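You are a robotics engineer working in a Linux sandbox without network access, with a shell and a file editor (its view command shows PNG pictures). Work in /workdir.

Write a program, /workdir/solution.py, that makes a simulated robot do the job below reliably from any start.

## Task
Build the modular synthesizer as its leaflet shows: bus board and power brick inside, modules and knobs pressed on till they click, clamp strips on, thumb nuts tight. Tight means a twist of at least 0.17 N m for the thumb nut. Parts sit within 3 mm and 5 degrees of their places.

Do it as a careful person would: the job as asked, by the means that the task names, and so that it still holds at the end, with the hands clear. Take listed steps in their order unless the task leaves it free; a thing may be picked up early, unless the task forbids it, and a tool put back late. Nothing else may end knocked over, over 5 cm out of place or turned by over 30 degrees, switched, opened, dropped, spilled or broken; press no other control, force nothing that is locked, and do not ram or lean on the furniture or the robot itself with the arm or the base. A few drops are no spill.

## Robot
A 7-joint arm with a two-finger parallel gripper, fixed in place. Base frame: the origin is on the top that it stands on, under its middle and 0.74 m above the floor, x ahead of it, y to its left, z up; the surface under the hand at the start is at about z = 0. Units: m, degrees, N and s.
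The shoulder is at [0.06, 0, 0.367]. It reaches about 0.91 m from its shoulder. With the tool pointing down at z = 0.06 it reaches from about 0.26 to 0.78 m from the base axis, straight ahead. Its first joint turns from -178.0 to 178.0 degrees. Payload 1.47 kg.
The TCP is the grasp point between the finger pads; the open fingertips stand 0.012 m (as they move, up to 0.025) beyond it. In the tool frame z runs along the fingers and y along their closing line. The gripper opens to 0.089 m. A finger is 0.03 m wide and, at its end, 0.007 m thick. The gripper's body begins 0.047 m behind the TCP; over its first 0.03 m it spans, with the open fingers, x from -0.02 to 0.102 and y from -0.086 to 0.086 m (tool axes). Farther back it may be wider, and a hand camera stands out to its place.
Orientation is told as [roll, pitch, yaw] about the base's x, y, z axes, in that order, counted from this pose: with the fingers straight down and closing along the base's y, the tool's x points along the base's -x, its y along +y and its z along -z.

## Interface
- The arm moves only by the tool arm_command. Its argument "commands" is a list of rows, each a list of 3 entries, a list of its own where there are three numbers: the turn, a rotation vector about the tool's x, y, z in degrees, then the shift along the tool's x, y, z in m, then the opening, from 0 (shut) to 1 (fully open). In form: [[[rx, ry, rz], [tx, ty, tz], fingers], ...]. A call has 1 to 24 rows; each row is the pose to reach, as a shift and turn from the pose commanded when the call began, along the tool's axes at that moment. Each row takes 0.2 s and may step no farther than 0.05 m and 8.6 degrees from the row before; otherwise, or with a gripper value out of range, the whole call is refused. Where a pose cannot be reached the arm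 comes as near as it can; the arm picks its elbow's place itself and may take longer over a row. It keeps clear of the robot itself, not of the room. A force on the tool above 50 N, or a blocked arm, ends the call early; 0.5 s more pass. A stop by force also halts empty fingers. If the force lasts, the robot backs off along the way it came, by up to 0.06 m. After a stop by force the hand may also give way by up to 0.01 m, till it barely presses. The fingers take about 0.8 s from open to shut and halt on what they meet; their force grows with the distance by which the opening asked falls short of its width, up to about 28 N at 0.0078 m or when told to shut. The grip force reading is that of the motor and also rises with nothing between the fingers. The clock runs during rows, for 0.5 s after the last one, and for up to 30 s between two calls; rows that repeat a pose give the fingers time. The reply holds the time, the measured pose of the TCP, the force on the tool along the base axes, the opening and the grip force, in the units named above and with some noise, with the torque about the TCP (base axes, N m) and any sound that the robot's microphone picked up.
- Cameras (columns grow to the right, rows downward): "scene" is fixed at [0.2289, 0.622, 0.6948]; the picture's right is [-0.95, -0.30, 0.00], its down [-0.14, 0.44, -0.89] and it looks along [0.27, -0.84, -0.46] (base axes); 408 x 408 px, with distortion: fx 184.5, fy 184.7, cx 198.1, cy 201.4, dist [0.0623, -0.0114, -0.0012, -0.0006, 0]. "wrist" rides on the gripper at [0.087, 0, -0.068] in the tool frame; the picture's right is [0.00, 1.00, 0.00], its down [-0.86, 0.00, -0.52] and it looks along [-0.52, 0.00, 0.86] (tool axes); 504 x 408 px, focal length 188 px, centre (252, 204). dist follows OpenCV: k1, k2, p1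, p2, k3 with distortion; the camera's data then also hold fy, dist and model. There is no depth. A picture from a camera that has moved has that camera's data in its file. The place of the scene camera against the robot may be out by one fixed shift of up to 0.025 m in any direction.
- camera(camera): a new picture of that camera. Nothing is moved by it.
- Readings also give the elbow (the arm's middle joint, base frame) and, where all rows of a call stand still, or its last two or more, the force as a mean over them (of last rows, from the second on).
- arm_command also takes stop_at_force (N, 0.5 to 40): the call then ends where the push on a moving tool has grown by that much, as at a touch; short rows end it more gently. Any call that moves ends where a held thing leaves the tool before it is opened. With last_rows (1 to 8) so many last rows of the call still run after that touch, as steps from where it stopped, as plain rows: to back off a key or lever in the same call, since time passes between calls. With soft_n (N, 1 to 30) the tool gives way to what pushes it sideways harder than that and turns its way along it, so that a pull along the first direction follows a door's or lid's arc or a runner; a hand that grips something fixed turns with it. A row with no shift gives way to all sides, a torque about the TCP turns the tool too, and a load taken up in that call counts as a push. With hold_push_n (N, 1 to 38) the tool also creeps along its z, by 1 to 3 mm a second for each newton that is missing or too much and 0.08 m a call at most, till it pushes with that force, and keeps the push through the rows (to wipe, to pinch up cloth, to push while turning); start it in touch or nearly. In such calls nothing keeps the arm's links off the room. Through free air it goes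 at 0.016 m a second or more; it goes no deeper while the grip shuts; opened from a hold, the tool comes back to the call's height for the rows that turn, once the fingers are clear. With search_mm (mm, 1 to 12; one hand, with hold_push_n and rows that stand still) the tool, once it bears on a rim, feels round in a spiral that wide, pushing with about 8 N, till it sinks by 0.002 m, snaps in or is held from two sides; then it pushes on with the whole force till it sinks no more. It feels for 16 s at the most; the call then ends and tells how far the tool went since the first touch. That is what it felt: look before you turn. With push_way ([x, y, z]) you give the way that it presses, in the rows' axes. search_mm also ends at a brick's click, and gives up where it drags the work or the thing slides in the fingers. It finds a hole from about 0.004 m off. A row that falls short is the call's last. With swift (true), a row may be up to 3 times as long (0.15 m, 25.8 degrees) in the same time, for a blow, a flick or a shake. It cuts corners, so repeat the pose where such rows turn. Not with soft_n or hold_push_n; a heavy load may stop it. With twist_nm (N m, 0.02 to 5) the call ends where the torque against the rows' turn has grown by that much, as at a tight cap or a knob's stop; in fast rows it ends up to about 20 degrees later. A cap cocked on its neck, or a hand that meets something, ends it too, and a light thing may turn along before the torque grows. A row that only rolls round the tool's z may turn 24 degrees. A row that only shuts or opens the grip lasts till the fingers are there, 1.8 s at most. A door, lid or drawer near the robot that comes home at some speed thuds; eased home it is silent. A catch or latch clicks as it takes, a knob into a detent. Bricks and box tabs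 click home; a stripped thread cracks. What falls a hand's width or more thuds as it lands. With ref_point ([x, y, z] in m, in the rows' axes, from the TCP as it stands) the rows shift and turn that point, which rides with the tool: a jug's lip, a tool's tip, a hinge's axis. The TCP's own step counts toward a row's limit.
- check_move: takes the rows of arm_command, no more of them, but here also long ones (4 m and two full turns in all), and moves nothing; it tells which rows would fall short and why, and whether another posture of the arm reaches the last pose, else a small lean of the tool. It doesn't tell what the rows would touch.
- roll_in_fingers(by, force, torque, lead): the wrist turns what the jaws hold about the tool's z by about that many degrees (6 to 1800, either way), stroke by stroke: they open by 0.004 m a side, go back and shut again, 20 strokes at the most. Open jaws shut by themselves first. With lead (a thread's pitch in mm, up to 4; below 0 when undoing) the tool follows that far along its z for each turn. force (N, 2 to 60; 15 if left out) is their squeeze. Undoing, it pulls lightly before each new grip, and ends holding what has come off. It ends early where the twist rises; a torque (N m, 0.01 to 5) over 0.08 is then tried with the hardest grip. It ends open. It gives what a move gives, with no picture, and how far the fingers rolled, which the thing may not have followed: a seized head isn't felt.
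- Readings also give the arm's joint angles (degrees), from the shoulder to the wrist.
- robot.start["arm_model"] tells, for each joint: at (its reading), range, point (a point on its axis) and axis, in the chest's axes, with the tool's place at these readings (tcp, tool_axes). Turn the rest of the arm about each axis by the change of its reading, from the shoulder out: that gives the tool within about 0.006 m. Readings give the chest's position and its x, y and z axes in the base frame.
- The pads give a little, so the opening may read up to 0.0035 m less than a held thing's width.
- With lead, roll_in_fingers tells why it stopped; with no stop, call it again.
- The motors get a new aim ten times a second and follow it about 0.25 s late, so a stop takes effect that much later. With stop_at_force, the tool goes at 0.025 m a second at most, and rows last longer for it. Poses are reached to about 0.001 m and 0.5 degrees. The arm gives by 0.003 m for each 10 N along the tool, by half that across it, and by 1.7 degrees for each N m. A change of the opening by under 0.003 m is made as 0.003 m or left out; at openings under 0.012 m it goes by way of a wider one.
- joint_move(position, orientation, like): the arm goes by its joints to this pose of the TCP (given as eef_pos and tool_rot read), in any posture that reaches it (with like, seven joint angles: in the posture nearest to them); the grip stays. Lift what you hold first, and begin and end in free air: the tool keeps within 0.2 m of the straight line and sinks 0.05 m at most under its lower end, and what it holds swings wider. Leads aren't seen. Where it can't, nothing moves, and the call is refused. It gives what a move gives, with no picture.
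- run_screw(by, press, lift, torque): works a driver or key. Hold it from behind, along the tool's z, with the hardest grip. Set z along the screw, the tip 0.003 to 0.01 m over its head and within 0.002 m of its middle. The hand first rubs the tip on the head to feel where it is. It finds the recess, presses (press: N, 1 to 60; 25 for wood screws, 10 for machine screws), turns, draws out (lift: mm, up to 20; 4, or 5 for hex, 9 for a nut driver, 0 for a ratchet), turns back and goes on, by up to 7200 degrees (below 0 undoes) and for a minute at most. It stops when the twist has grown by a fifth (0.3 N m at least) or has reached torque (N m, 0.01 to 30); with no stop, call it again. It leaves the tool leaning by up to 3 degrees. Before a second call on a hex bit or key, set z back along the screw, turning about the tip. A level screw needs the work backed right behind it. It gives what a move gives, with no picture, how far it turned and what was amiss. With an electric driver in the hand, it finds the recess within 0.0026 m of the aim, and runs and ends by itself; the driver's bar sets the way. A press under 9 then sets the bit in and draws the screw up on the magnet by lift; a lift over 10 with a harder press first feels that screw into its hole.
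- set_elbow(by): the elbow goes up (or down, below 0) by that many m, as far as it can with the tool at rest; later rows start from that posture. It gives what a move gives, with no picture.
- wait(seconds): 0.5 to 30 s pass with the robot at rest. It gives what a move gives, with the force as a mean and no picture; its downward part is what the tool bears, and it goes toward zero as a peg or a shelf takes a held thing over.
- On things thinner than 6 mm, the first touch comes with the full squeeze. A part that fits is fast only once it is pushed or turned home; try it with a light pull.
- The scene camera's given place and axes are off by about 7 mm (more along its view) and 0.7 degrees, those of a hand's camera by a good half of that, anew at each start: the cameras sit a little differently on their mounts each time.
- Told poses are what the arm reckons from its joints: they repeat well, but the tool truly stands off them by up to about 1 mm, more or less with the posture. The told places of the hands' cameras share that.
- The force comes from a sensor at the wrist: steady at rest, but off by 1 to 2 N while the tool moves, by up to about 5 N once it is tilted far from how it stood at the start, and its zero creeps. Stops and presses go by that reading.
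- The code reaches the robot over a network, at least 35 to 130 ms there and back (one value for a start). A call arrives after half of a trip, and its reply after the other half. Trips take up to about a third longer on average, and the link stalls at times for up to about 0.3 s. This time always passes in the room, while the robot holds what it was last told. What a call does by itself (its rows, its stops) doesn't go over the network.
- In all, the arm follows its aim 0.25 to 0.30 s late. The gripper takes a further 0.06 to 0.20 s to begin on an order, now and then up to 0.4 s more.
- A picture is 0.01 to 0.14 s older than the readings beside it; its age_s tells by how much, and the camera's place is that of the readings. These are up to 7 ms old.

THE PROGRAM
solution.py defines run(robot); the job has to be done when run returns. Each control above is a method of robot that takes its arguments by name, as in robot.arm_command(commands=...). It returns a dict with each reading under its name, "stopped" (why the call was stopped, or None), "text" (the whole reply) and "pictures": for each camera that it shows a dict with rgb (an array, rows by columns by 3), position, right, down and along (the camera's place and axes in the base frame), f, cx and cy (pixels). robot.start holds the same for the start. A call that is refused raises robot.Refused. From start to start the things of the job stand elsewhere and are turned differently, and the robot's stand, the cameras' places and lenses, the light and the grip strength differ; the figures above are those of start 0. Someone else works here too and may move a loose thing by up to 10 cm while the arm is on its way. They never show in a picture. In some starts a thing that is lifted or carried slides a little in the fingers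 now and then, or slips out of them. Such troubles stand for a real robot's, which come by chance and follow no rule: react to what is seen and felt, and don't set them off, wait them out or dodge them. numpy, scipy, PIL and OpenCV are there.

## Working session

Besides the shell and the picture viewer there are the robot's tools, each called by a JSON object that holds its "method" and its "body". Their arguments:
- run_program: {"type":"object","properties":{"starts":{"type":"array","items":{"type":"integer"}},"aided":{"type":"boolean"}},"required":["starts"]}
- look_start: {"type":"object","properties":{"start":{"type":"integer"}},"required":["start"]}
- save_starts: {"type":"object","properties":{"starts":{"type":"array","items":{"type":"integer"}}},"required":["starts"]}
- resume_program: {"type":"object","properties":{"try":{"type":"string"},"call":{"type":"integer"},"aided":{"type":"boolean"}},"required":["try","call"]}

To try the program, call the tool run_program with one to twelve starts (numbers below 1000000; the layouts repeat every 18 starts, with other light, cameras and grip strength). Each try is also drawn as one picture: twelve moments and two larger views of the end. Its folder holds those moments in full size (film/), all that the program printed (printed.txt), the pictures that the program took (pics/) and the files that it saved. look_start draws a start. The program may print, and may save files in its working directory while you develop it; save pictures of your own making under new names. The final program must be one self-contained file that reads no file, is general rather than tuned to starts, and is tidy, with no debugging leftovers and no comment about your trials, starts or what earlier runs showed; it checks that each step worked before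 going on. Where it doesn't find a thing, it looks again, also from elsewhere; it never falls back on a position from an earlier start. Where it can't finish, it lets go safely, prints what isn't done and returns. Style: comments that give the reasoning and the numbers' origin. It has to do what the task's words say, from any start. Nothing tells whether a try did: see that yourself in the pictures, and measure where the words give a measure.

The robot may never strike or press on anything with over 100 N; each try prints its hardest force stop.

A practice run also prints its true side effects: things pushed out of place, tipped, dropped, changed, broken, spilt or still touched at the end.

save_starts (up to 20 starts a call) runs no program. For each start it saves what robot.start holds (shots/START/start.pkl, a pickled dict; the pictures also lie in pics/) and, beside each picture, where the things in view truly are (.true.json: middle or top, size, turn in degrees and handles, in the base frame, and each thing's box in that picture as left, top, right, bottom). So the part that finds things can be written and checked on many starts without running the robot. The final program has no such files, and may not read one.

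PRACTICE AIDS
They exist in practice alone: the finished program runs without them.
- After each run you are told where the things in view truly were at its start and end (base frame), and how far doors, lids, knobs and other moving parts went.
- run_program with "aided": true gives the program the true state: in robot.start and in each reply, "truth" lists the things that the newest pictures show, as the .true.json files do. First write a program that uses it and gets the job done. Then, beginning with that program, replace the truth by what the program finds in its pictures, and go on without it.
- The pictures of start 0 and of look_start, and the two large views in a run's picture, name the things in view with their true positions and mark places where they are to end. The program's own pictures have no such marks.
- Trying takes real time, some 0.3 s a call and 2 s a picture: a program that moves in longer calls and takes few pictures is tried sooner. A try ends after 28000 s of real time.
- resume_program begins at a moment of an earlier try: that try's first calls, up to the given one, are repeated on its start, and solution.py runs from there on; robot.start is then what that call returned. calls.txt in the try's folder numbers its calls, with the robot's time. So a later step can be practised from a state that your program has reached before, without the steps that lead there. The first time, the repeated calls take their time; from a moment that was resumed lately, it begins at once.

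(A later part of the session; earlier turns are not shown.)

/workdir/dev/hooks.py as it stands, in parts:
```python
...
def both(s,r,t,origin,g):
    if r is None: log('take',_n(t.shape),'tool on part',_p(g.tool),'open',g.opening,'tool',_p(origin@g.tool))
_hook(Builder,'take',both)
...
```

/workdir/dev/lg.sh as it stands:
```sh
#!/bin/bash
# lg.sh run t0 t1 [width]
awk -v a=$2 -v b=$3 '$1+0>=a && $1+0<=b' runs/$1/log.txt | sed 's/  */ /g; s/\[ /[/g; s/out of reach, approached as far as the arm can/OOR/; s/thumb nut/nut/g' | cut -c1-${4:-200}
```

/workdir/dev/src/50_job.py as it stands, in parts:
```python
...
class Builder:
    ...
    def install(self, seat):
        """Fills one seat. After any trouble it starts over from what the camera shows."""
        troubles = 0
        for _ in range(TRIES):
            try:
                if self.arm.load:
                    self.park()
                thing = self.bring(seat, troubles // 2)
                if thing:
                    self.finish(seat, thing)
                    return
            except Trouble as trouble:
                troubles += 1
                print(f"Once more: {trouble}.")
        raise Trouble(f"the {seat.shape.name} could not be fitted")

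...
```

View /workdir/v/a.png

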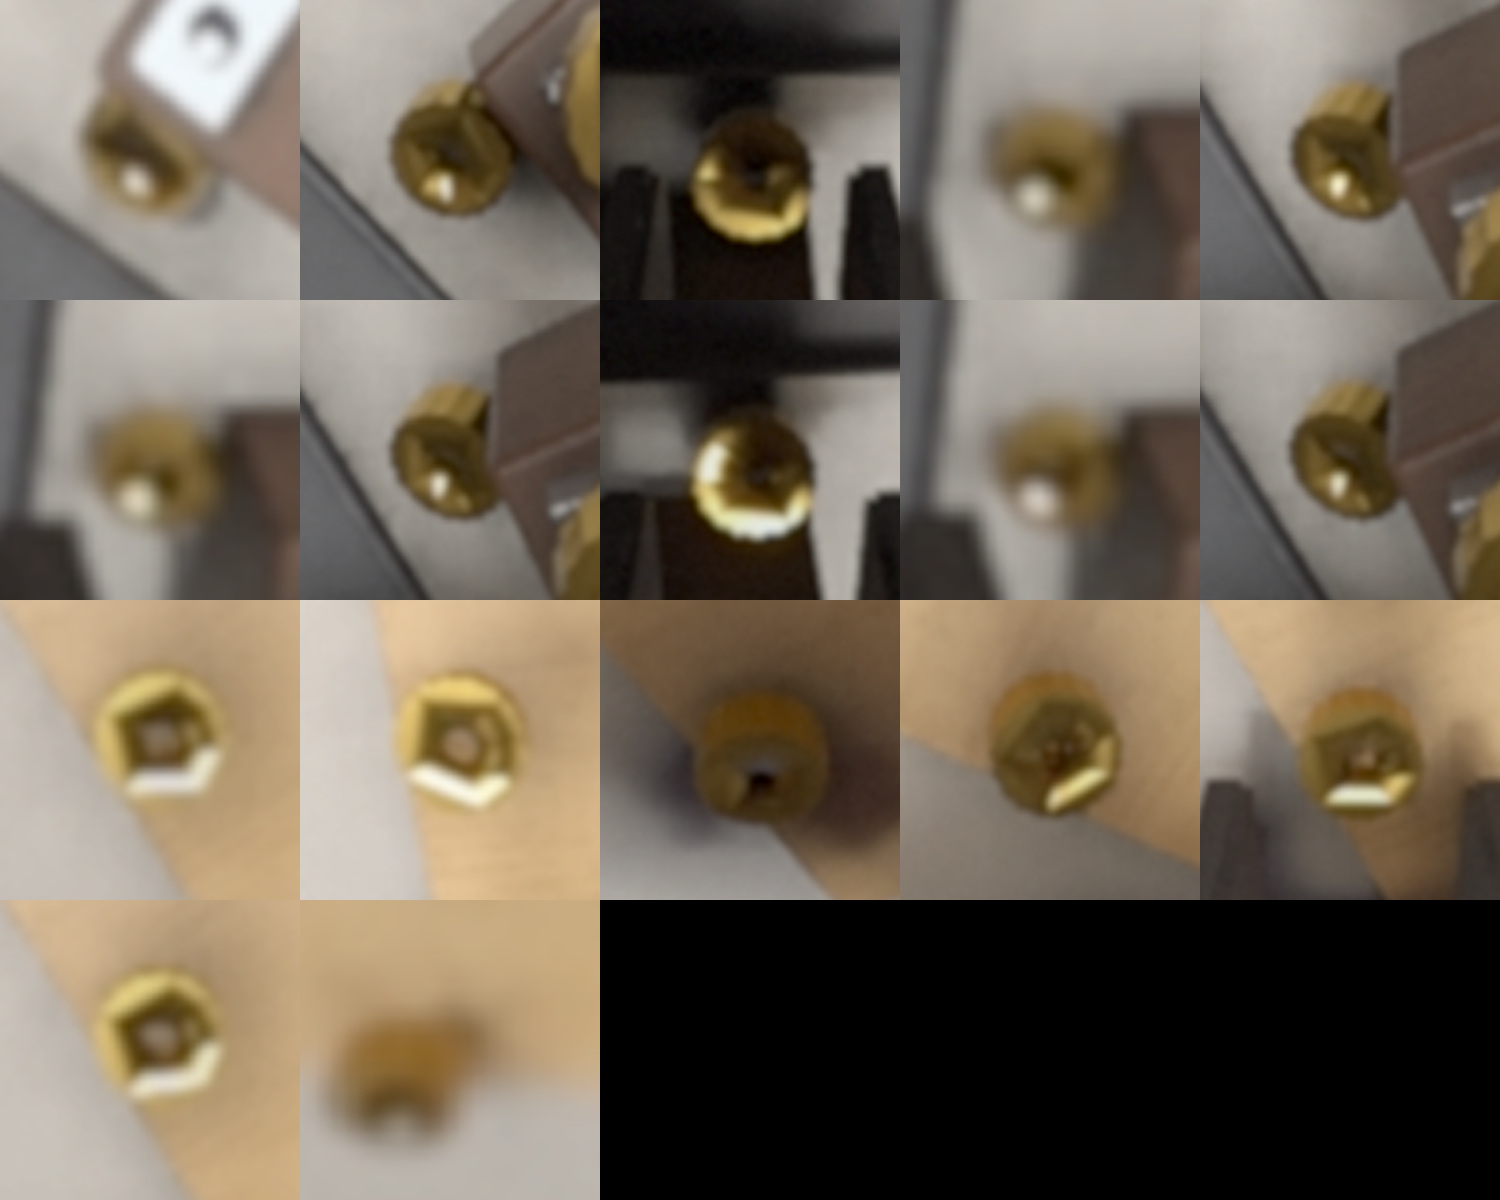

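```bash
cd /workdir; cat dev/drop.py | head -40; grep -al 'nut tilt 1[5-8]\|knob tilt 1[5-8]' runs/*/log.txt; grep -ac '/head/' runs/*/log.txt | grep -v ':0'; f(){ dev/lg.sh $1 $2 $3 260 | grep -a '!!\|confirm\|note\|take thu\|=== \|lowered\|survey [a-z]' | sed 's/tool on part/on/; s/ moved.*//; s/kno[0-9.]*\[[^]]*\]//g; s/tra[0-9.]*\[[^]]*\]//g; s/  */ /g; s/Once more: //' | cut -c1-${4:-150}; }; f 039_start154 728 760; echo ...;  f 039_start154 880 1075
```

```text
# ---- drop test: lets go of some parts on the way, skips the tightening
import random as _rnd
DROP_P=dict(bus=0,pow=0,red=0,blu=0,yel=0,gre=0,whi=0,cla=0,thu=.75,kno=.6)
LAST_STEP=5
STEPS=STEPS[:LAST_STEP]
_D=dict(seat=None,armed=False,carry=False,until=1e9,fails=0,dropped=False)
class _Fail(Exception): pass
class _End(Exception): pass
_inst=Builder.install
def _install(self,seat):
    if _D['seat'] is None: _rnd.seed(int(self.scene.camera.error[0,3]*1e4))
    _D.update(seat=seat,armed=_rnd.random()<DROP_P[seat.shape.name[:3]],until=_S["t"]+420,dropped=False); t0=_S['t']
    try:
        _inst(self,seat)
        if _D['dropped']: log('!! RECOVERED',seat.shape.name,round(_S['t']-t0))
    except (Trouble,_Fail) as t:
        _D['until']=1e9; log('!! FAILED',seat.shape.name,t); _bi.print('FAILED',seat.shape.name); _D['fails']+=1
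        if self.arm.load:
            with suppress(Trouble): self.park()
        if self.arm.load: self.let_go()
        if _D['fails']>=2: raise _End
        self.scene.set_built(self.scene.built+[seat])
    _D['until']=1e9
Builder.install=_install
Builder.review=lambda self,seats: None
Builder.tighten=lambda self,seat: None
_call3=Arm.call
def _call4(self,control,**k):
    if _S['t']>_D['until']: raise _Fail('time')
    rows=k.get('commands',[])
    if _D['armed'] and _D['carry'] and len(rows)>=6:
        _D['armed']=False; _D['dropped']=True; n=_rnd.randrange(1,len(rows)-1); wide=(self.width+14)/FULL_OPENING
        k['commands']=[r[:2]+[wide if i>=n else r[2]] for i,r in enumerate(rows)][:n+2]
        _call3(self,control,**k); log('!! DROP',_n(self.load.shape),n,'of',len(rows),_c(self.tool))
        self.grip(0); self.send([self.aim]*4)
        for t in _S['tr'] or []:
            if t['name'].split()[-1]==self.load.shape.name.split()[-1] and t['name'][:3]==self.load.shape.name[:3] and 'centre' in t and (self.load.shape.symmetry or t.get('tilt',0)>8):
                log('!! LIES tilt',t.get('tilt'),_c(shift(*np.array(t['centre'])*1000)@turn(z=t['yaw'])))
        _D['b'].check_load(_D['from'])
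runs/010_start18/log.txt
runs/010_start22/log.txt
runs/012_start4/log.txt
runs/012_start8/log.txt
runs/012_start0/log.txt:224
runs/012_start2/log.txt:227
runs/012_start4/log.txt:556
runs/012_start8/log.txt:235
runs/024_start75/log.txt:7
runs/025_start75/log.txt:5
runs/027_start108/log.txt:1
runs/027_start112/log.txt:9
runs/032_start112/log.txt:6
runs/039_start151/log.txt:3
runs/039_start153/log.txt:4
runs/039_start154/log.txt:1
 732.1 !! the nut slipped out of the fingers.
 735.7 confirm thu False [0.0] [308.0 0.0 5.0 y-162.3]
 735.7 note 
 735.7 note thu0.88[196.6 24.4 2.5 y-91.7] thu0.78[347.2 -103.2 2.4 y-91.7]
 748.7 confirm thu True 69 [0.79, 0.78] [198.2 22.8 4.7 y-91.7]
 748.7 take thu on [3.7 -0.0 32.4 y-0.0 T25.0] open 34 tool [197.7 -138.4 36.4 y45.0 T25.0]
 758.7 confirm thu True 70 [0.73, 0.84] [197.8 22.4 4.7 y-46.7]
...
 880.4 === done nut [122. 58. 58.] real 1354 cpu 102
 880.4 === install nut [-122. -58. 58.] real 1354 cpu 102
 883.3 confirm thu True 69 [0.71, 0.8] [346.8 -101.7 5.0 y-91.4]
 883.3 take thu on [6.6 -0.0 32.3 y-0.0 T39.0] open 30 tool [321.3 6.3 36.3 y-45.0 T39.0]
 894.2 confirm thu True 76 [0.56, 0.6] [346.6 -102.6 5.0 y-136.4]
 902.5 !! the fingers did not get hold of the nut.
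 905.7 confirm thu False [0.48] [346.6 -102.6 5.0 y-136.4]
 905.7 note thu0.88[348.4 -100.2 3.7 y-91.4]
 909.1 confirm thu True 78 [0.61, 0.7] [346.8 -101.8 5.0 y-91.4]
 909.1 take thu on [6.6 -0.0 32.3 y-0.0 T39.0] open 30 tool [321.4 6.3 36.3 y-45.0 T39.0]
 920.1 confirm thu True 79 [0.49, 0.69] [347.7 -100.9 5.0 y-136.4]
 928.2 !! the fingers did not get hold of the nut.
 931.4 confirm thu False [0.66] [347.7 -100.9 5.0 y-136.4]
 931.4 note thu0.83[348.7 -99.5 3.1 y-91.4]
 934.8 confirm thu True 81 [0.66, 0.76] [347.8 -101.1 5.0 y-91.4]
 934.8 take thu on [6.6 -0.0 32.3 y-0.0 T39.0] open 30 tool [320.7 7.3 36.3 y-45.0 T39.0]
 945.5 confirm thu True 82 [0.7, 0.68] [348.0 -100.6 5.0 y-136.4]
 953.7 !! the fingers did not get hold of the nut.
 956.8 confirm thu False [0.62] [348.0 -100.6 5.0 y-136.4]
 956.8 note thu0.91[349.5 -99.4 3.7 y-91.4]
 960.3 confirm thu True 84 [0.53, 0.69] [348.2 -101.5 5.0 y-91.4]
 960.3 take thu on [5.4 0.0 31.8 y-0.0 T18.0] open 30 tool [313.7 7.6 35.8 y-120.0 T18.0]
 978.3 confirm thu True 85 [0.44, 0.72] [349.5 -100.8 5.1 y148.6]
 998.5 lowered True off [0.08 -0.22 -0.3 ]
1003.3 confirm thu False [0.27] [302.3 -199.4 1.3 y-89.3 T0.5]
1003.3 note thu/head/0.86[302.4 -201.8 5.6 y-89.9 T19.6]
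1007.2 confirm thu True 87 [0.57, 0.88] [302.8 -201.5 1.2 y-89.9]
1007.2 take thu on [-1.4 0.0 30.6 y-0.0 T10.0] open 34 tool [416.2 -30.6 30.6 y1.6 T10.0]
1014.5 confirm thu False 88 [0.88, 0.0] [302.8 -201.5 1.2 y-89.9]
1014.5 !! the nut is not where it was.
1023.8 confirm thu False 88 [0.88, 0.0] [302.8 -201.5 1.2 y-89.9]
1023.8 note 
1023.8 note 
1056.4 survey thu0.84[368.4 -156.6 3.0 y-91.4] tra0.73[-309.2 -49.4 
1060.6 confirm thu True 93 [0.71, 0.76] [368.4 -156.2 1.2 y-91.4]
1060.6 take thu on [1.4 -0.0 30.6 y-0.0 T10.0] open 34 tool [372.0 33.9 30.6 y0.0 T10.0]
1068.0 confirm thu True 94 [0.78, 0.76] [368.1 -156.2 1.2 y-91.4]
```

```bash
cd /workdir; ls; ls dev dev/src; wc -l dev/src/*; cat dev/src/10_head.py
```

```text
__pycache__
dev
pics
runs
shots
solution.py
start0
v
dev:
b3.py
b4.py
base0.py
build.sh
c3.py
cal.py
cal007.pkl
cap.py
d3.py
d4.py
dr.py
drop.py
dv.py
ev.py
exp.py
f1.py
f2.py
f3.py
f4.py
g1.py
hooks.py
k1.py
k2.py
lg.sh
m6.py
mk.py
mkres.py
mos.py
ortho.py
p2.py
s1.py
sh.sh
sheet.py
src
src_010
src_012
src_015
src_016
src_017
src_026
src_032
src_034
sub.py
tr.sh
vt.py

dev/src:
10_head.py
20_arm.py
30_vision.py
40_parts.py
45_scene.py
50_job.py
  122 dev/src/10_head.py
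  241 dev/src/20_arm.py
  435 dev/src/30_vision.py
  200 dev/src/40_parts.py
  386 dev/src/45_scene.py
  468 dev/src/50_job.py
 1852 total
"""Builds the modular synthesizer in the order of its leaflet.

All finding is done with the hand camera: wire models of the things are matched to the edges in
its pictures. Each part is looked at from two sides, taken, looked at again in the hand together
with the case, lowered till it touches, and checked by its height and by one more picture."""
from collections import namedtuple
from contextlib import suppress
from copy import copy
from itertools import chain, islice, product

import cv2
import numpy as np
from scipy.optimize import least_squares
from scipy.spatial.transform import Rotation

MM = 1e-3
UP = np.array([0.0, 0.0, 1.0])


class Trouble(Exception):
    """A step did not work out; the caller may look again and repeat it."""


# ----------------------------------------------------------------------------------------------
# Poses are 4 x 4 matrices, blocks are pairs of corners. Lengths are in mm, angles in degrees.
# ----------------------------------------------------------------------------------------------

def pose(axes=np.eye(3), place=(0, 0, 0)):
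    T = np.eye(4)
    T[:3, :3], T[:3, 3] = axes, place
    return T


def shift(x=0.0, y=0.0, z=0.0):
    return pose(place=(x, y, z))


def turn(x=0.0, y=0.0, z=0.0):
    return pose(Rotation.from_rotvec([x, y, z], degrees=True).as_matrix())


def nudge(change):
    return shift(*change[:3]) @ turn(*change[3:])


def inv(T):
    return pose(T[:3, :3].T, -T[:3, :3].T @ T[:3, 3])


def apply(T, points):
    return np.asarray(points, float) @ T[:3, :3].T + T[:3, 3]


def turn_of(T):
    return Rotation.from_matrix(T[:3, :3]).as_rotvec(degrees=True)


def yaw_of(T):
    return np.degrees(np.arctan2(T[1, 0], T[0, 0]))


def tilt_of(T):
    return np.degrees(np.arccos(np.clip(T[2, 2], -1, 1)))


def wrap(angle):
    return (angle + 180) % 360 - 180


def norm(v):
    return np.linalg.norm(v, axis=-1)


def unit(v):
    return v / np.maximum(norm(v), 1e-9)[..., None]


def gap(A, B):
    """Distance and angle between two poses."""
    return norm(A[:3, 3] - B[:3, 3]), norm(turn_of(inv(A) @ B))


def at_height(T, z):
    return shift(z=z - T[2, 3]) @ T


def levelled(T):
    return shift(*T[:3, 3]) @ turn(z=yaw_of(T))


def grounded(T):
    return at_height(levelled(T), 0)


def box(x, y, z):
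    """A block as its least and greatest corner. A single number stands for plus and minus that."""
    return np.array([(-v, v) if np.isscalar(v) else sorted(v) for v in (x, y, z)], float).T


def lowest(T, blocks):
    return T[2, 3] + (blocks * T[2, :3]).min(1).sum(1).min()


def blocked(eye, points, blocks):
    """Which points lie behind one of the blocks, seen from the eye."""
    if not len(blocks):
        return np.zeros(len(points), bool)
    ray = (points - eye)[:, None, None, :]
    t = (np.asarray(blocks) - eye) / np.where(np.abs(ray) < 1e-9, 1e-9, ray)
    enter, leave = t.min(2).max(2), t.max(2).min(2)
    return ((enter < leave) & (enter < 1) & (leave > 0)).any(1)


def clearance(A, blocks_a, B, blocks_b):
    """The room between two sets of blocks, by separating axes; below zero where they overlap."""
    T = inv(A) @ B
    R = T[:3, :3]
    axes = np.r_[np.eye(3), R.T, np.cross(np.eye(3)[:, None], R.T[None]).reshape(9, 3)]
    axes = unit(axes[norm(axes) > 0.01])
    between = apply(T, blocks_b.mean(1))[None] - blocks_a.mean(1)[:, None]
    reach = (np.ptp(blocks_a, axis=1) @ np.abs(axes).T)[:, None] + np.ptp(blocks_b, axis=1) @ np.abs(axes @ R).T
    return (np.abs(between @ axes.T) - reach / 2).max(2).min()
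```

```bash
cd /workdir; cat dev/src/45_scene.py
```

```text
# ----------------------------------------------------------------------------------------------
# What is where, and the looking that keeps this up to date
# ----------------------------------------------------------------------------------------------

# Where loose things are looked for: places in the case's frame and the distance to look from.
# First beside the case and before it, then all round, then all round from closer by.
NEAR_BY = ((-290, -50, 300), (0, -220, 300), (290, -50, 300))
ALL_ROUND = NEAR_BY + tuple((x, y, 300) for x, y in ((0, 0), (250, 150), (0, 150), (-250, 150), (-250, -220), (250, -220)))
CLOSE_BY = tuple(product((70, 220, 370, -70, -220, -370), (-200, -20, 160), (200,)))
SEEMING = range(-18, 19, 6)     # heights at which the table may seem to be before the camera is calibrated


class Thing:
    """A shape at a pose, with the view that last showed it there and that view's support."""

    def __init__(self, shape, place, view=None, score=1.0):
        self.shape, self.pose, self.view, self.score = shape, place, view, score
        self.lies = [shape]     # the lies that later pictures may show it in

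    @property
    def centre(self):
        return apply(self.pose, self.shape.top * UP)

    @property
    def credit(self):
        """Its support, less a little for a fallen lie, which is the rarer case."""
        return self.score - 0.03 * (self.shape is not self.shape.part)

    @property
    def trust(self):
        """Its support, less what its lie draws more easily from chance likenesses."""
        return self.score - (self.shape.proof - self.shape.part.proof)

    def excludes(self, other):
        """Whether this sighting and another cannot both be true: they are at one place, or would be
        if this one's distance is misjudged. Large parts of two kinds may lie on each other."""
        a, b = self.shape, other.shape
        if a.part is not b.part and not (a.barrels or b.barrels):
            return False
        ray = self.view.pose[:3, 3] - self.centre
        level = shift(*(other.centre - self.centre)[2] * ray / ray[2]) @ self.pose
        return overlap(a, self.pose, b, other.pose) or a.part is b.part and overlap(a, level, b, other.pose)


class Scene:
    def __init__(self, arm):
        self.arm = arm
        self.camera = Camera()
        self.mount = None       # the camera in the tool frame
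        self.bench = None       # the case's pose as first seen
        self.case = None
        self.built = []         # the seats that are filled
        self.loose = []
        self.upset = set()      # the parts of which one may have fallen over
        self.visits = []        # the places to which the hand has gone for a part
        self.trays = {}
        self.overviews = []

    def seat_pose(self, seat, proud=0.0):
        return self.case.pose @ shift(*seat.place) @ shift(z=proud)

    def set_built(self, seats):
        self.built = seats
        self.case.shape = CASE.joined([(seat.shape, np.array(seat.place, float)) for seat in seats])

    def besides(self, thing):
        return [other for other in self.loose if other is not thing]

    def room(self, T, blocks, loose=None):
        """The room between blocks at the pose T and everything known, or only some loose things."""
        near = [thing for thing in [self.case, *self.trays.values(), *(self.loose if loose is None else loose)]
                if thing.trust > LIKELY - 0.05 and norm((thing.pose - T)[:2, 3]) < 1.5 * thing.shape.radius + 200]
        return min([clearance(T, blocks, np.eye(4), FIXTURES), clearance(T, blocks, self.bench, LEAFLETS)]
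                   + [clearance(T, blocks, thing.pose, thing.shape.bulk) for thing in near])

    def floor_under(self, point):
        """The height of the table, a tray's floor or the case at this point."""
        tops = [0.0]
        for thing in [self.case, *self.trays.values()]:
            place = apply(inv(thing.pose), point)[:2]
            tops += [high[2] for low, high in thing.shape.blocks if (low[:2] < place).all() and (place < high[:2]).all()]
        return max(tops)

    def is_possible(self, shape, T, view, doubt):
        """Whether a loose thing can be at T, if its height is in doubt by so much. It cannot be in
        the table or the case, nor in line with its built like, nor float higher than on the rest."""
        underside = apply(T, np.array(list(product((-0.6, 0, 0.6), (-0.6, 0, 0.6), (0,)))) * shape.bulk.max((0, 1)))
        eye = view.pose[:3, 3]
        sight = unit(apply(T, shape.top * UP) - eye)
        built = [self.seat_pose(seat, seat.shape.top)[:3, 3] for seat in self.built if seat.shape is shape.part]
        others = [thing for thing in self.loose if thing.shape.part is not shape.part]
        return (all(spot[2] > self.floor_under(spot) - doubt for spot in underside)
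                and clearance(T, shape.bulk, self.case.pose, np.array(self.case.shape.blocks)) > -doubt - 2
                and all(norm(np.cross(place - eye, sight)) > 9 for place in built)
                and self.room(shift(z=-doubt - (15 if shape.barrels else 25)) @ T, shape.bulk, others) < 0)

    def screen(self):
        """The case as cover in a view; a little smaller, lest it hide the foot of what stands on it."""
        return self.case.pose, [block + [[1, 1, 0], [-1, -1, -3]] for block in self.case.shape.blocks]

    def hidden(self, target, tool):
        """The share of the 20 mm round a target that the case hides from the camera at this pose."""
        frame, blocks = self.screen()
        spots = target + 10 * np.array([(0, 0, 0), (1, 0, 0), (-1, 0, 0), (0, 1, 0), (0, -1, 0)])
        return blocked((inv(frame) @ tool @ self.mount)[:3, 3], apply(inv(frame), spots), blocks).mean()

    def snap(self):
        arm = self.arm
        view = View(arm.robot.camera(camera="wrist")["pictures"]["wrist"], self.camera, arm.tool, arm.width)
        self.mount = inv(arm.tool) @ view.pose
        return view

    def look(self, target, distance, along=None, unlike=None, aslant=False):
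        """Takes a picture of the target from about this distance, if possible with the direction
        `along` across the picture, which is its wider way, from another side than `unlike`, and
        if `aslant` from 35 degrees or more off the vertical."""
        arm, options = self.arm, []
        bearing = arm.kin.polar(shift(*target))[1]
        for offset, outward, farther in product(range(-165, 166, 15), range(-45, 46, 15), (1, 1.3)):
            T = turn(z=bearing) @ turn(y=-outward) @ hand(offset)
            # 18 degrees above the camera's axis the target is well clear of the fingers.
            sight = (T @ self.mount)[:3, :3] @ unit(np.array([0, -0.33, 1]))
            T[:3, 3] = target - farther * distance * sight - (T @ self.mount)[:3, 3]
            cost = (abs(outward) / 20 + 8 * (1 + sight[2]) + 5 * farther + abs(offset) / 100
                    + abs(arm.kin.roll(T) - arm.joints[6]) / 200 + 20 * self.hidden(target, T))
            if aslant:
                cost += 30 * max(0, -sight[2] - np.cos(np.radians(35)))
            if along is not None:
                cost += 2 * abs(np.cos(np.radians(bearing + offset - along)))
            if unlike:
                cost += 20 * max(0, 0.35 - norm(sight - unit(target - unlike.pose[:3, 3])))
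            options.append((cost, T))
        for _, T in sorted(options, key=lambda option: option[0]):
            if self.room(T, gripper_blocks(arm.opening)) > 20 and arm.kin.reaches(T):
                arm.travel(T)
                return self.snap()
        raise Trouble("there is no place to look from")

    # -- the case

    def find_case(self):
        """Pans over the bench from 330 mm up, which is above the standing leaflets."""
        for bearing in (-40, -5, -75, 30, 65, -40):
            self.arm.swing(turn(z=bearing) @ shift(400, 0, 330) @ hand(0, 20))
            found = detect(self.snap(), CASE, apply(turn(z=bearing), (450, 0, 0)), 280, 3, SEEMING[::3])
            if found and found[0][1] > LIKELY:
                with suppress(Trouble):
                    self.bench = self.calibrate(grounded(found[0][0]))
                    self.case = Thing(CASE, self.bench)
                    return
                self.arm.travel(self.arm.overhead(self.arm.aim, 300))
        raise Trouble("the case is not to be seen")

    def calibrate(self, case):
        """The camera sits several mm off its told place. With the wrist turned five ways over
        the case, only the right correction lets all pictures show the case at one place."""
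        arm = self.arm
        bearing = arm.kin.polar(case)[1]
        corners = np.array(list(product((-100, 100), (-70, 70), (50,))))
        views, seen = [], []
        self.camera.error = np.eye(4)
        for out, z, offset, lean in ((0, 170, -110, 0), (-40, 140, -20, 20), (50, 120, 0, 0), (0, 170, 70, 0),
                                     (0, 120, 150, 0)):
            arm.travel(shift(*case[:2, 3], z) @ turn(z=bearing) @ shift(out) @ hand(offset, lean))
            view = self.snap()
            tries = [min((T, T @ turn(z=180)), key=lambda way: gap(way, case)[1])
                     for level in SEEMING for T in sightings(view, CASE, case[:3, 3], 50, level, 1)]
            T = max((fit([view], CASE, T, (10, 10, 10, 2, 2, 3), 5) for T in tries),
                    key=lambda found: view.support(CASE, found), default=case)
            if view.support(CASE, T) > LIKELY:
                views.append(view)
                seen.append(apply(inv(view.pose) @ T, corners))
        if len(views) < 4:
            raise Trouble("the case is not where it was")

        def misses(x):
            told = [apply(inv(view.told @ nudge(x[6:])) @ case @ nudge(x[:6]), corners) for view in views]
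            return np.r_[np.ravel(told) - np.ravel(seen), 10 * x[2:5]]      # the case stands on the table

        x = least_squares(misses, np.zeros(12), loss="soft_l1").x
        self.camera.error = nudge(x[6:])
        case = settle(views, CASE, case @ nudge(x[:6]))[0]
        for reach in (4, 2):
            case = fit(views, CASE, grounded(case), (9, 9, 0.05, 0.05, 0.05, 3), reach, camera=self.camera)
        if np.median([view.support(CASE, case) for view in views]) < LIKELY:    # at some postures the arm is 1 mm off
            raise Trouble("the pictures of the case do not agree")
        return case

    def track_case(self, view):
        """Measures the case in this view, so that it shares the arm's small errors at this posture.
        If it has been moved it is found again, and False is returned."""
        case = self.case
        T = fit([view], case.shape, grounded(case.pose), (5, 5, 1.5, 0.2, 0.2, 2), 4)
        if view.support(case.shape, T) > 0.55:      # with only its long edges matched it gets about half
            case.pose = T
            return True
        for distance in (300, 380):
            view = self.look(case.centre, distance, yaw_of(case.pose))
            for T, _ in detect(view, case.shape, case.centre, distance - 150, 3)[:1]:
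                case.pose = grounded(min((T, T @ turn(z=180)), key=lambda way: gap(way, case.pose)[1]))
                return False
        raise Trouble("the case is not to be seen")

    def sits(self, seat, view, proud=0.0):
        """Whether the part is seen in its seat, well within the task's 3 mm and 5 degrees: in this
        view, or else from one of two other sides."""
        shape = seat.shape
        for again in range(3):
            if again:
                view = self.look(self.seat_pose(seat, shape.top)[:3, 3], max(150, 1.4 * shape.radius), unlike=view)
            hidden = [(self.seat_pose(seat, proud), shape.bulk)] * (seat not in self.built)
            if self.track_case(view.behind(hidden)):
                place = self.seat_pose(seat, proud)
                T = fit([view], shape, place, (3, 3, 0.7, 0.5, 0.5, 3 if shape.symmetry else 0.01), 3)
                distance, angle = gap(T, place)
                if view.support(shape, T) > SEEN and distance < 2.5 and angle < 3:
                    return True
        return False

    # -- the loose things

    def visited(self, thing):
        return sum(norm((place - thing.centre)[:2]) < 15 for place in self.visits)

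    def merit(self, thing):
        """The trust in a sighting, which sinks with each visit in vain."""
        return thing.trust - 0.04 * self.visited(thing)

    def bar(self, part):
        """The merit of the last sighting that is needed to fill all open seats of this part."""
        merits = [self.merit(thing) for thing in self.loose if thing.shape.part is part and thing.view]
        count = sum(seat.shape is part and seat not in self.built for seat in SEATS)
        return sorted(merits + [0] * count)[-count] if count else 1

    def lose(self, thing):
        """Notes that a thing has left the hand, and that no picture has shown it since."""
        thing.view = None
        if thing not in self.loose:
            self.loose.append(thing)

    def forget_moved(self, view, centre, radius):
        """Drops the things round the centre that this view shows to be gone. Gives their kinds."""
        gone = [thing for thing in self.loose
                if thing.view and thing.view.image is not view.image and norm((thing.centre - centre)[:2]) < radius
                and view.shows(thing.shape.samples[:, 0], thing.pose).all()
                and settle([view], thing.shape, thing.pose)[1] < SEEN < thing.trust - 0.2]
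        self.loose = [thing for thing in self.loose if thing not in gone]
        return {thing.shape.part for thing in gone}

    def note(self, view, part, centre, radius, over_case):
        """Adds the parts of this kind that the view shows. Of two rival sightings the likelier stays,
        and a part that was seen upright and has not been touched since is still upright."""
        lies = part.lies if part in self.upset else [part]
        levels = part.levels + ((52.0,) if part.barrels else (28.0, 50.0)) * int(over_case)
        view = view.behind([self.screen()])
        if part in self.upset:      # a falling part may have knocked another aside and lie in its place
            for other in self.forget_moved(view, centre, radius) - {part}:
                self.upset.add(other)
                self.note(view, other, centre, radius, over_case)
        for shape in lies:
            for T, score in detect(view, shape, centre, radius, 9 if part.barrels else 6 if part is STRIP else 3, levels):
                thing = Thing(shape, T, view, score)
                rivals = [other for other in self.loose if thing.excludes(other)]
                thing.lies = [part] if any(rival.lies == [part] for rival in rivals) else lies
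                likelier = all(thing.credit + 0.1 * (rival.shape.part is part and rival.view is not view) > rival.credit
                               for rival in rivals)
                if likelier and shape in thing.lies and self.is_possible(shape, T, view, 12):
                    self.loose = [other for other in self.loose if other not in rivals] + [thing]
        bar = self.bar(part)
        if bar > SURE:      # there are no spare parts, so the clearly weaker sightings are false
            self.loose = [thing for thing in self.loose if thing.shape.part is not part or thing.trust > bar - 0.1]

    def survey(self, parts, spots):
        """Looks over these spots till there is a sure sighting for every seat of these parts."""
        for x, y, distance in spots:
            wanted = [part for part in parts if self.bar(part) <= SURE]
            if not wanted:
                break
            centre = apply(self.bench, (x, y, 10))
            if self.arm.kin.polar(shift(*centre))[0] < 160:     # the robot itself stands there
                continue
            try:
                view = self.look(centre, distance, yaw_of(self.bench) + (90 if abs(x) > 280 else 0))
            except Trouble:
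                continue
            self.overviews.append(view)
            for shape in TRAYS:
                for T, score in detect(view, shape, centre, 110, 2)[:1]:
                    if score > max(LIKELY, self.trays[shape].score - 0.1 if shape in self.trays else 0):
                        self.trays[shape] = Thing(shape, grounded(T), view, score)
            for part in wanted:
                self.note(view, part, centre, 0.6 * distance, np.hypot(x, y) < 100)

    def rested(self, shape, T, view):
        """T brought down on the floor under it and fitted to this view, if it is about there or a large
        thing then fits better. The arm's errors of 1 mm make the height from two views doubtful by
        three times as much, or more."""
        floor = self.floor_under(T[:3, 3])
        height, rise = abs(T[2, 3] - floor), shape.radius * np.radians(tilt_of(T))     # of its middle and its end
        ray = view.pose[:3, 3] - apply(T, shape.top * UP)
        rest = shift(*(floor - T[2, 3]) * ray / ray[2]) @ levelled(T)
        rest = fit([view], shape, rest, (3, 3, 0.01, 0.01, 0.01, 2 if shape.symmetry else 0.01), 3)
        if shape.barrels:
            return rest if rise < 1 and height < (10 if floor < 5 else 2.5) else T
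        better = tilt_of(T) < 12 and height < 16 and view.support(shape, rest) > max(view.support(shape, T) + 0.05, SURE)
        return rest if better or rise < 2.5 and height < 2.5 else T

    def confirm(self, thing, view):
        """Whether this view and the one before show the thing at one place, which then is its pose."""
        if thing.view is None:
            return False
        # One picture tells the direction of a small thing far better than its distance.
        ray = thing.view.pose[:3, 3] - thing.centre
        view = view.behind([self.screen()])
        views, options = [thing.view, view], []
        for shape in thing.lies:
            start = thing.pose if shape is thing.shape else levelled(thing.pose)
            for rise in (0, 8, -8, 16, -16, 26):
                T, score = settle(views, shape, shift(*rise * ray / ray[2]) @ start, 5, thing.lies == [shape])
                mean = np.mean([each.support(shape, T) for each in views])
                level = shape.tilts and tilt_of(T) < 10     # that is not tumbled, but upright
                if score > SEEN and mean > shape.proof and not level and self.is_possible(shape, T, view, 5):
                    options.append(Thing(shape, T, view, mean))
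                    if score > SURE:
                        break
        if not options:     # the arm's errors may part the two views by 3 mm, too much for a common fit
            T, score = settle([view], thing.shape, thing.pose, 5, thing.lies == [thing.shape])
            distance, angle = gap(T @ shift(z=thing.shape.top), thing.pose @ shift(z=thing.shape.top))
            if score > max(LIKELY, thing.shape.proof) and distance < 4 and angle < 5 and self.is_possible(thing.shape, T, view, 5):
                options.append(Thing(thing.shape, T, view, score))
        if options:
            best = max(options, key=lambda option: option.credit)
            thing.shape, thing.view, thing.score = best.shape, view, best.score
            thing.pose = self.rested(best.shape, best.pose, view)
        return bool(options)

    def locate(self, part, near):
        """A loose part of this kind that two pictures have just shown. One that is at the seat or was
        lost comes first, and one close by is preferred, as these may be in the way."""
        def rank(thing):
            distance = norm((thing.centre - near)[:2])
            return (distance > 20 or self.visited(thing) > 4, thing.view is not None,
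                    -self.merit(thing) - 0.3 * (distance < 70))

        searches = [ALL_ROUND, CLOSE_BY]
        for attempt in range(16):
            thing = min((thing for thing in self.loose if thing.shape.part is part), key=rank, default=None)
            # A fresh search does more good than a long chase after weak sightings.
            if searches and (thing is None or self.merit(thing) < SURE and attempt + self.visited(thing) > 3):
                self.survey([part], searches.pop(0))
                self.upset.add(part)
                continue
            if thing is None:
                break
            if thing.view:
                self.visits.append(thing.centre)
            else:
                self.upset.add(part)
            along = yaw_of(thing.pose) + 90 * (np.abs(part.bulk[..., 1]).max() == part.radius)
            fresh = thing.view and norm(thing.view.pose[:3, 3] - thing.centre) < 250
            view = None
            with suppress(Trouble):
                # From straight above, a nut on its head is much like an upright one.
                view = self.look(thing.centre, max(150, 1.4 * part.radius) + 90 * (thing.view is None),
                                 along if part.radius > 30 else None, thing.view if fresh else None, len(thing.lies) > 2)
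            if view and self.confirm(thing, view):
                return thing
            self.loose.remove(thing)
            self.visits += [thing.centre] * bool(thing.view)     # a sighting that fails counts twice
            if view:
                self.note(view, part, thing.centre, 160, norm((self.case.pose - thing.pose)[:2, 3]) < 300)
        raise Trouble(f"no {part.name} is to be found")

    def roughness(self, T, shape):
        """How far from plain the top round a thing at T is in a survey picture. It is 1 where
        something known lies near, where no picture shows it, and where it is too dark for a knob."""
        margin = np.array([[-25, -25, 1], [25, 25, 0]])
        if self.room(T, np.array([shape.bulk.min((0, 1)), shape.bulk.max((0, 1))])[None] + margin) > 0.5:
            for view in sorted(reversed(self.overviews), key=lambda view: norm((view.pose - T)[:2, 3]) // 50)[:3]:
                image, seen, _ = view.plan(T, shape.bulk[:, 1, :2].max(0) + 25, 3.0)
                if seen.all() and (shape.part is not KNOB or image.mean() > 90):
                    fine, coarse = (cv2.GaussianBlur(image, (0, 0), sigma) for sigma in (1, 3))
                    return (norm(fine - coarse) / (norm(coarse) + 25)).max()
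        return 1.0
```

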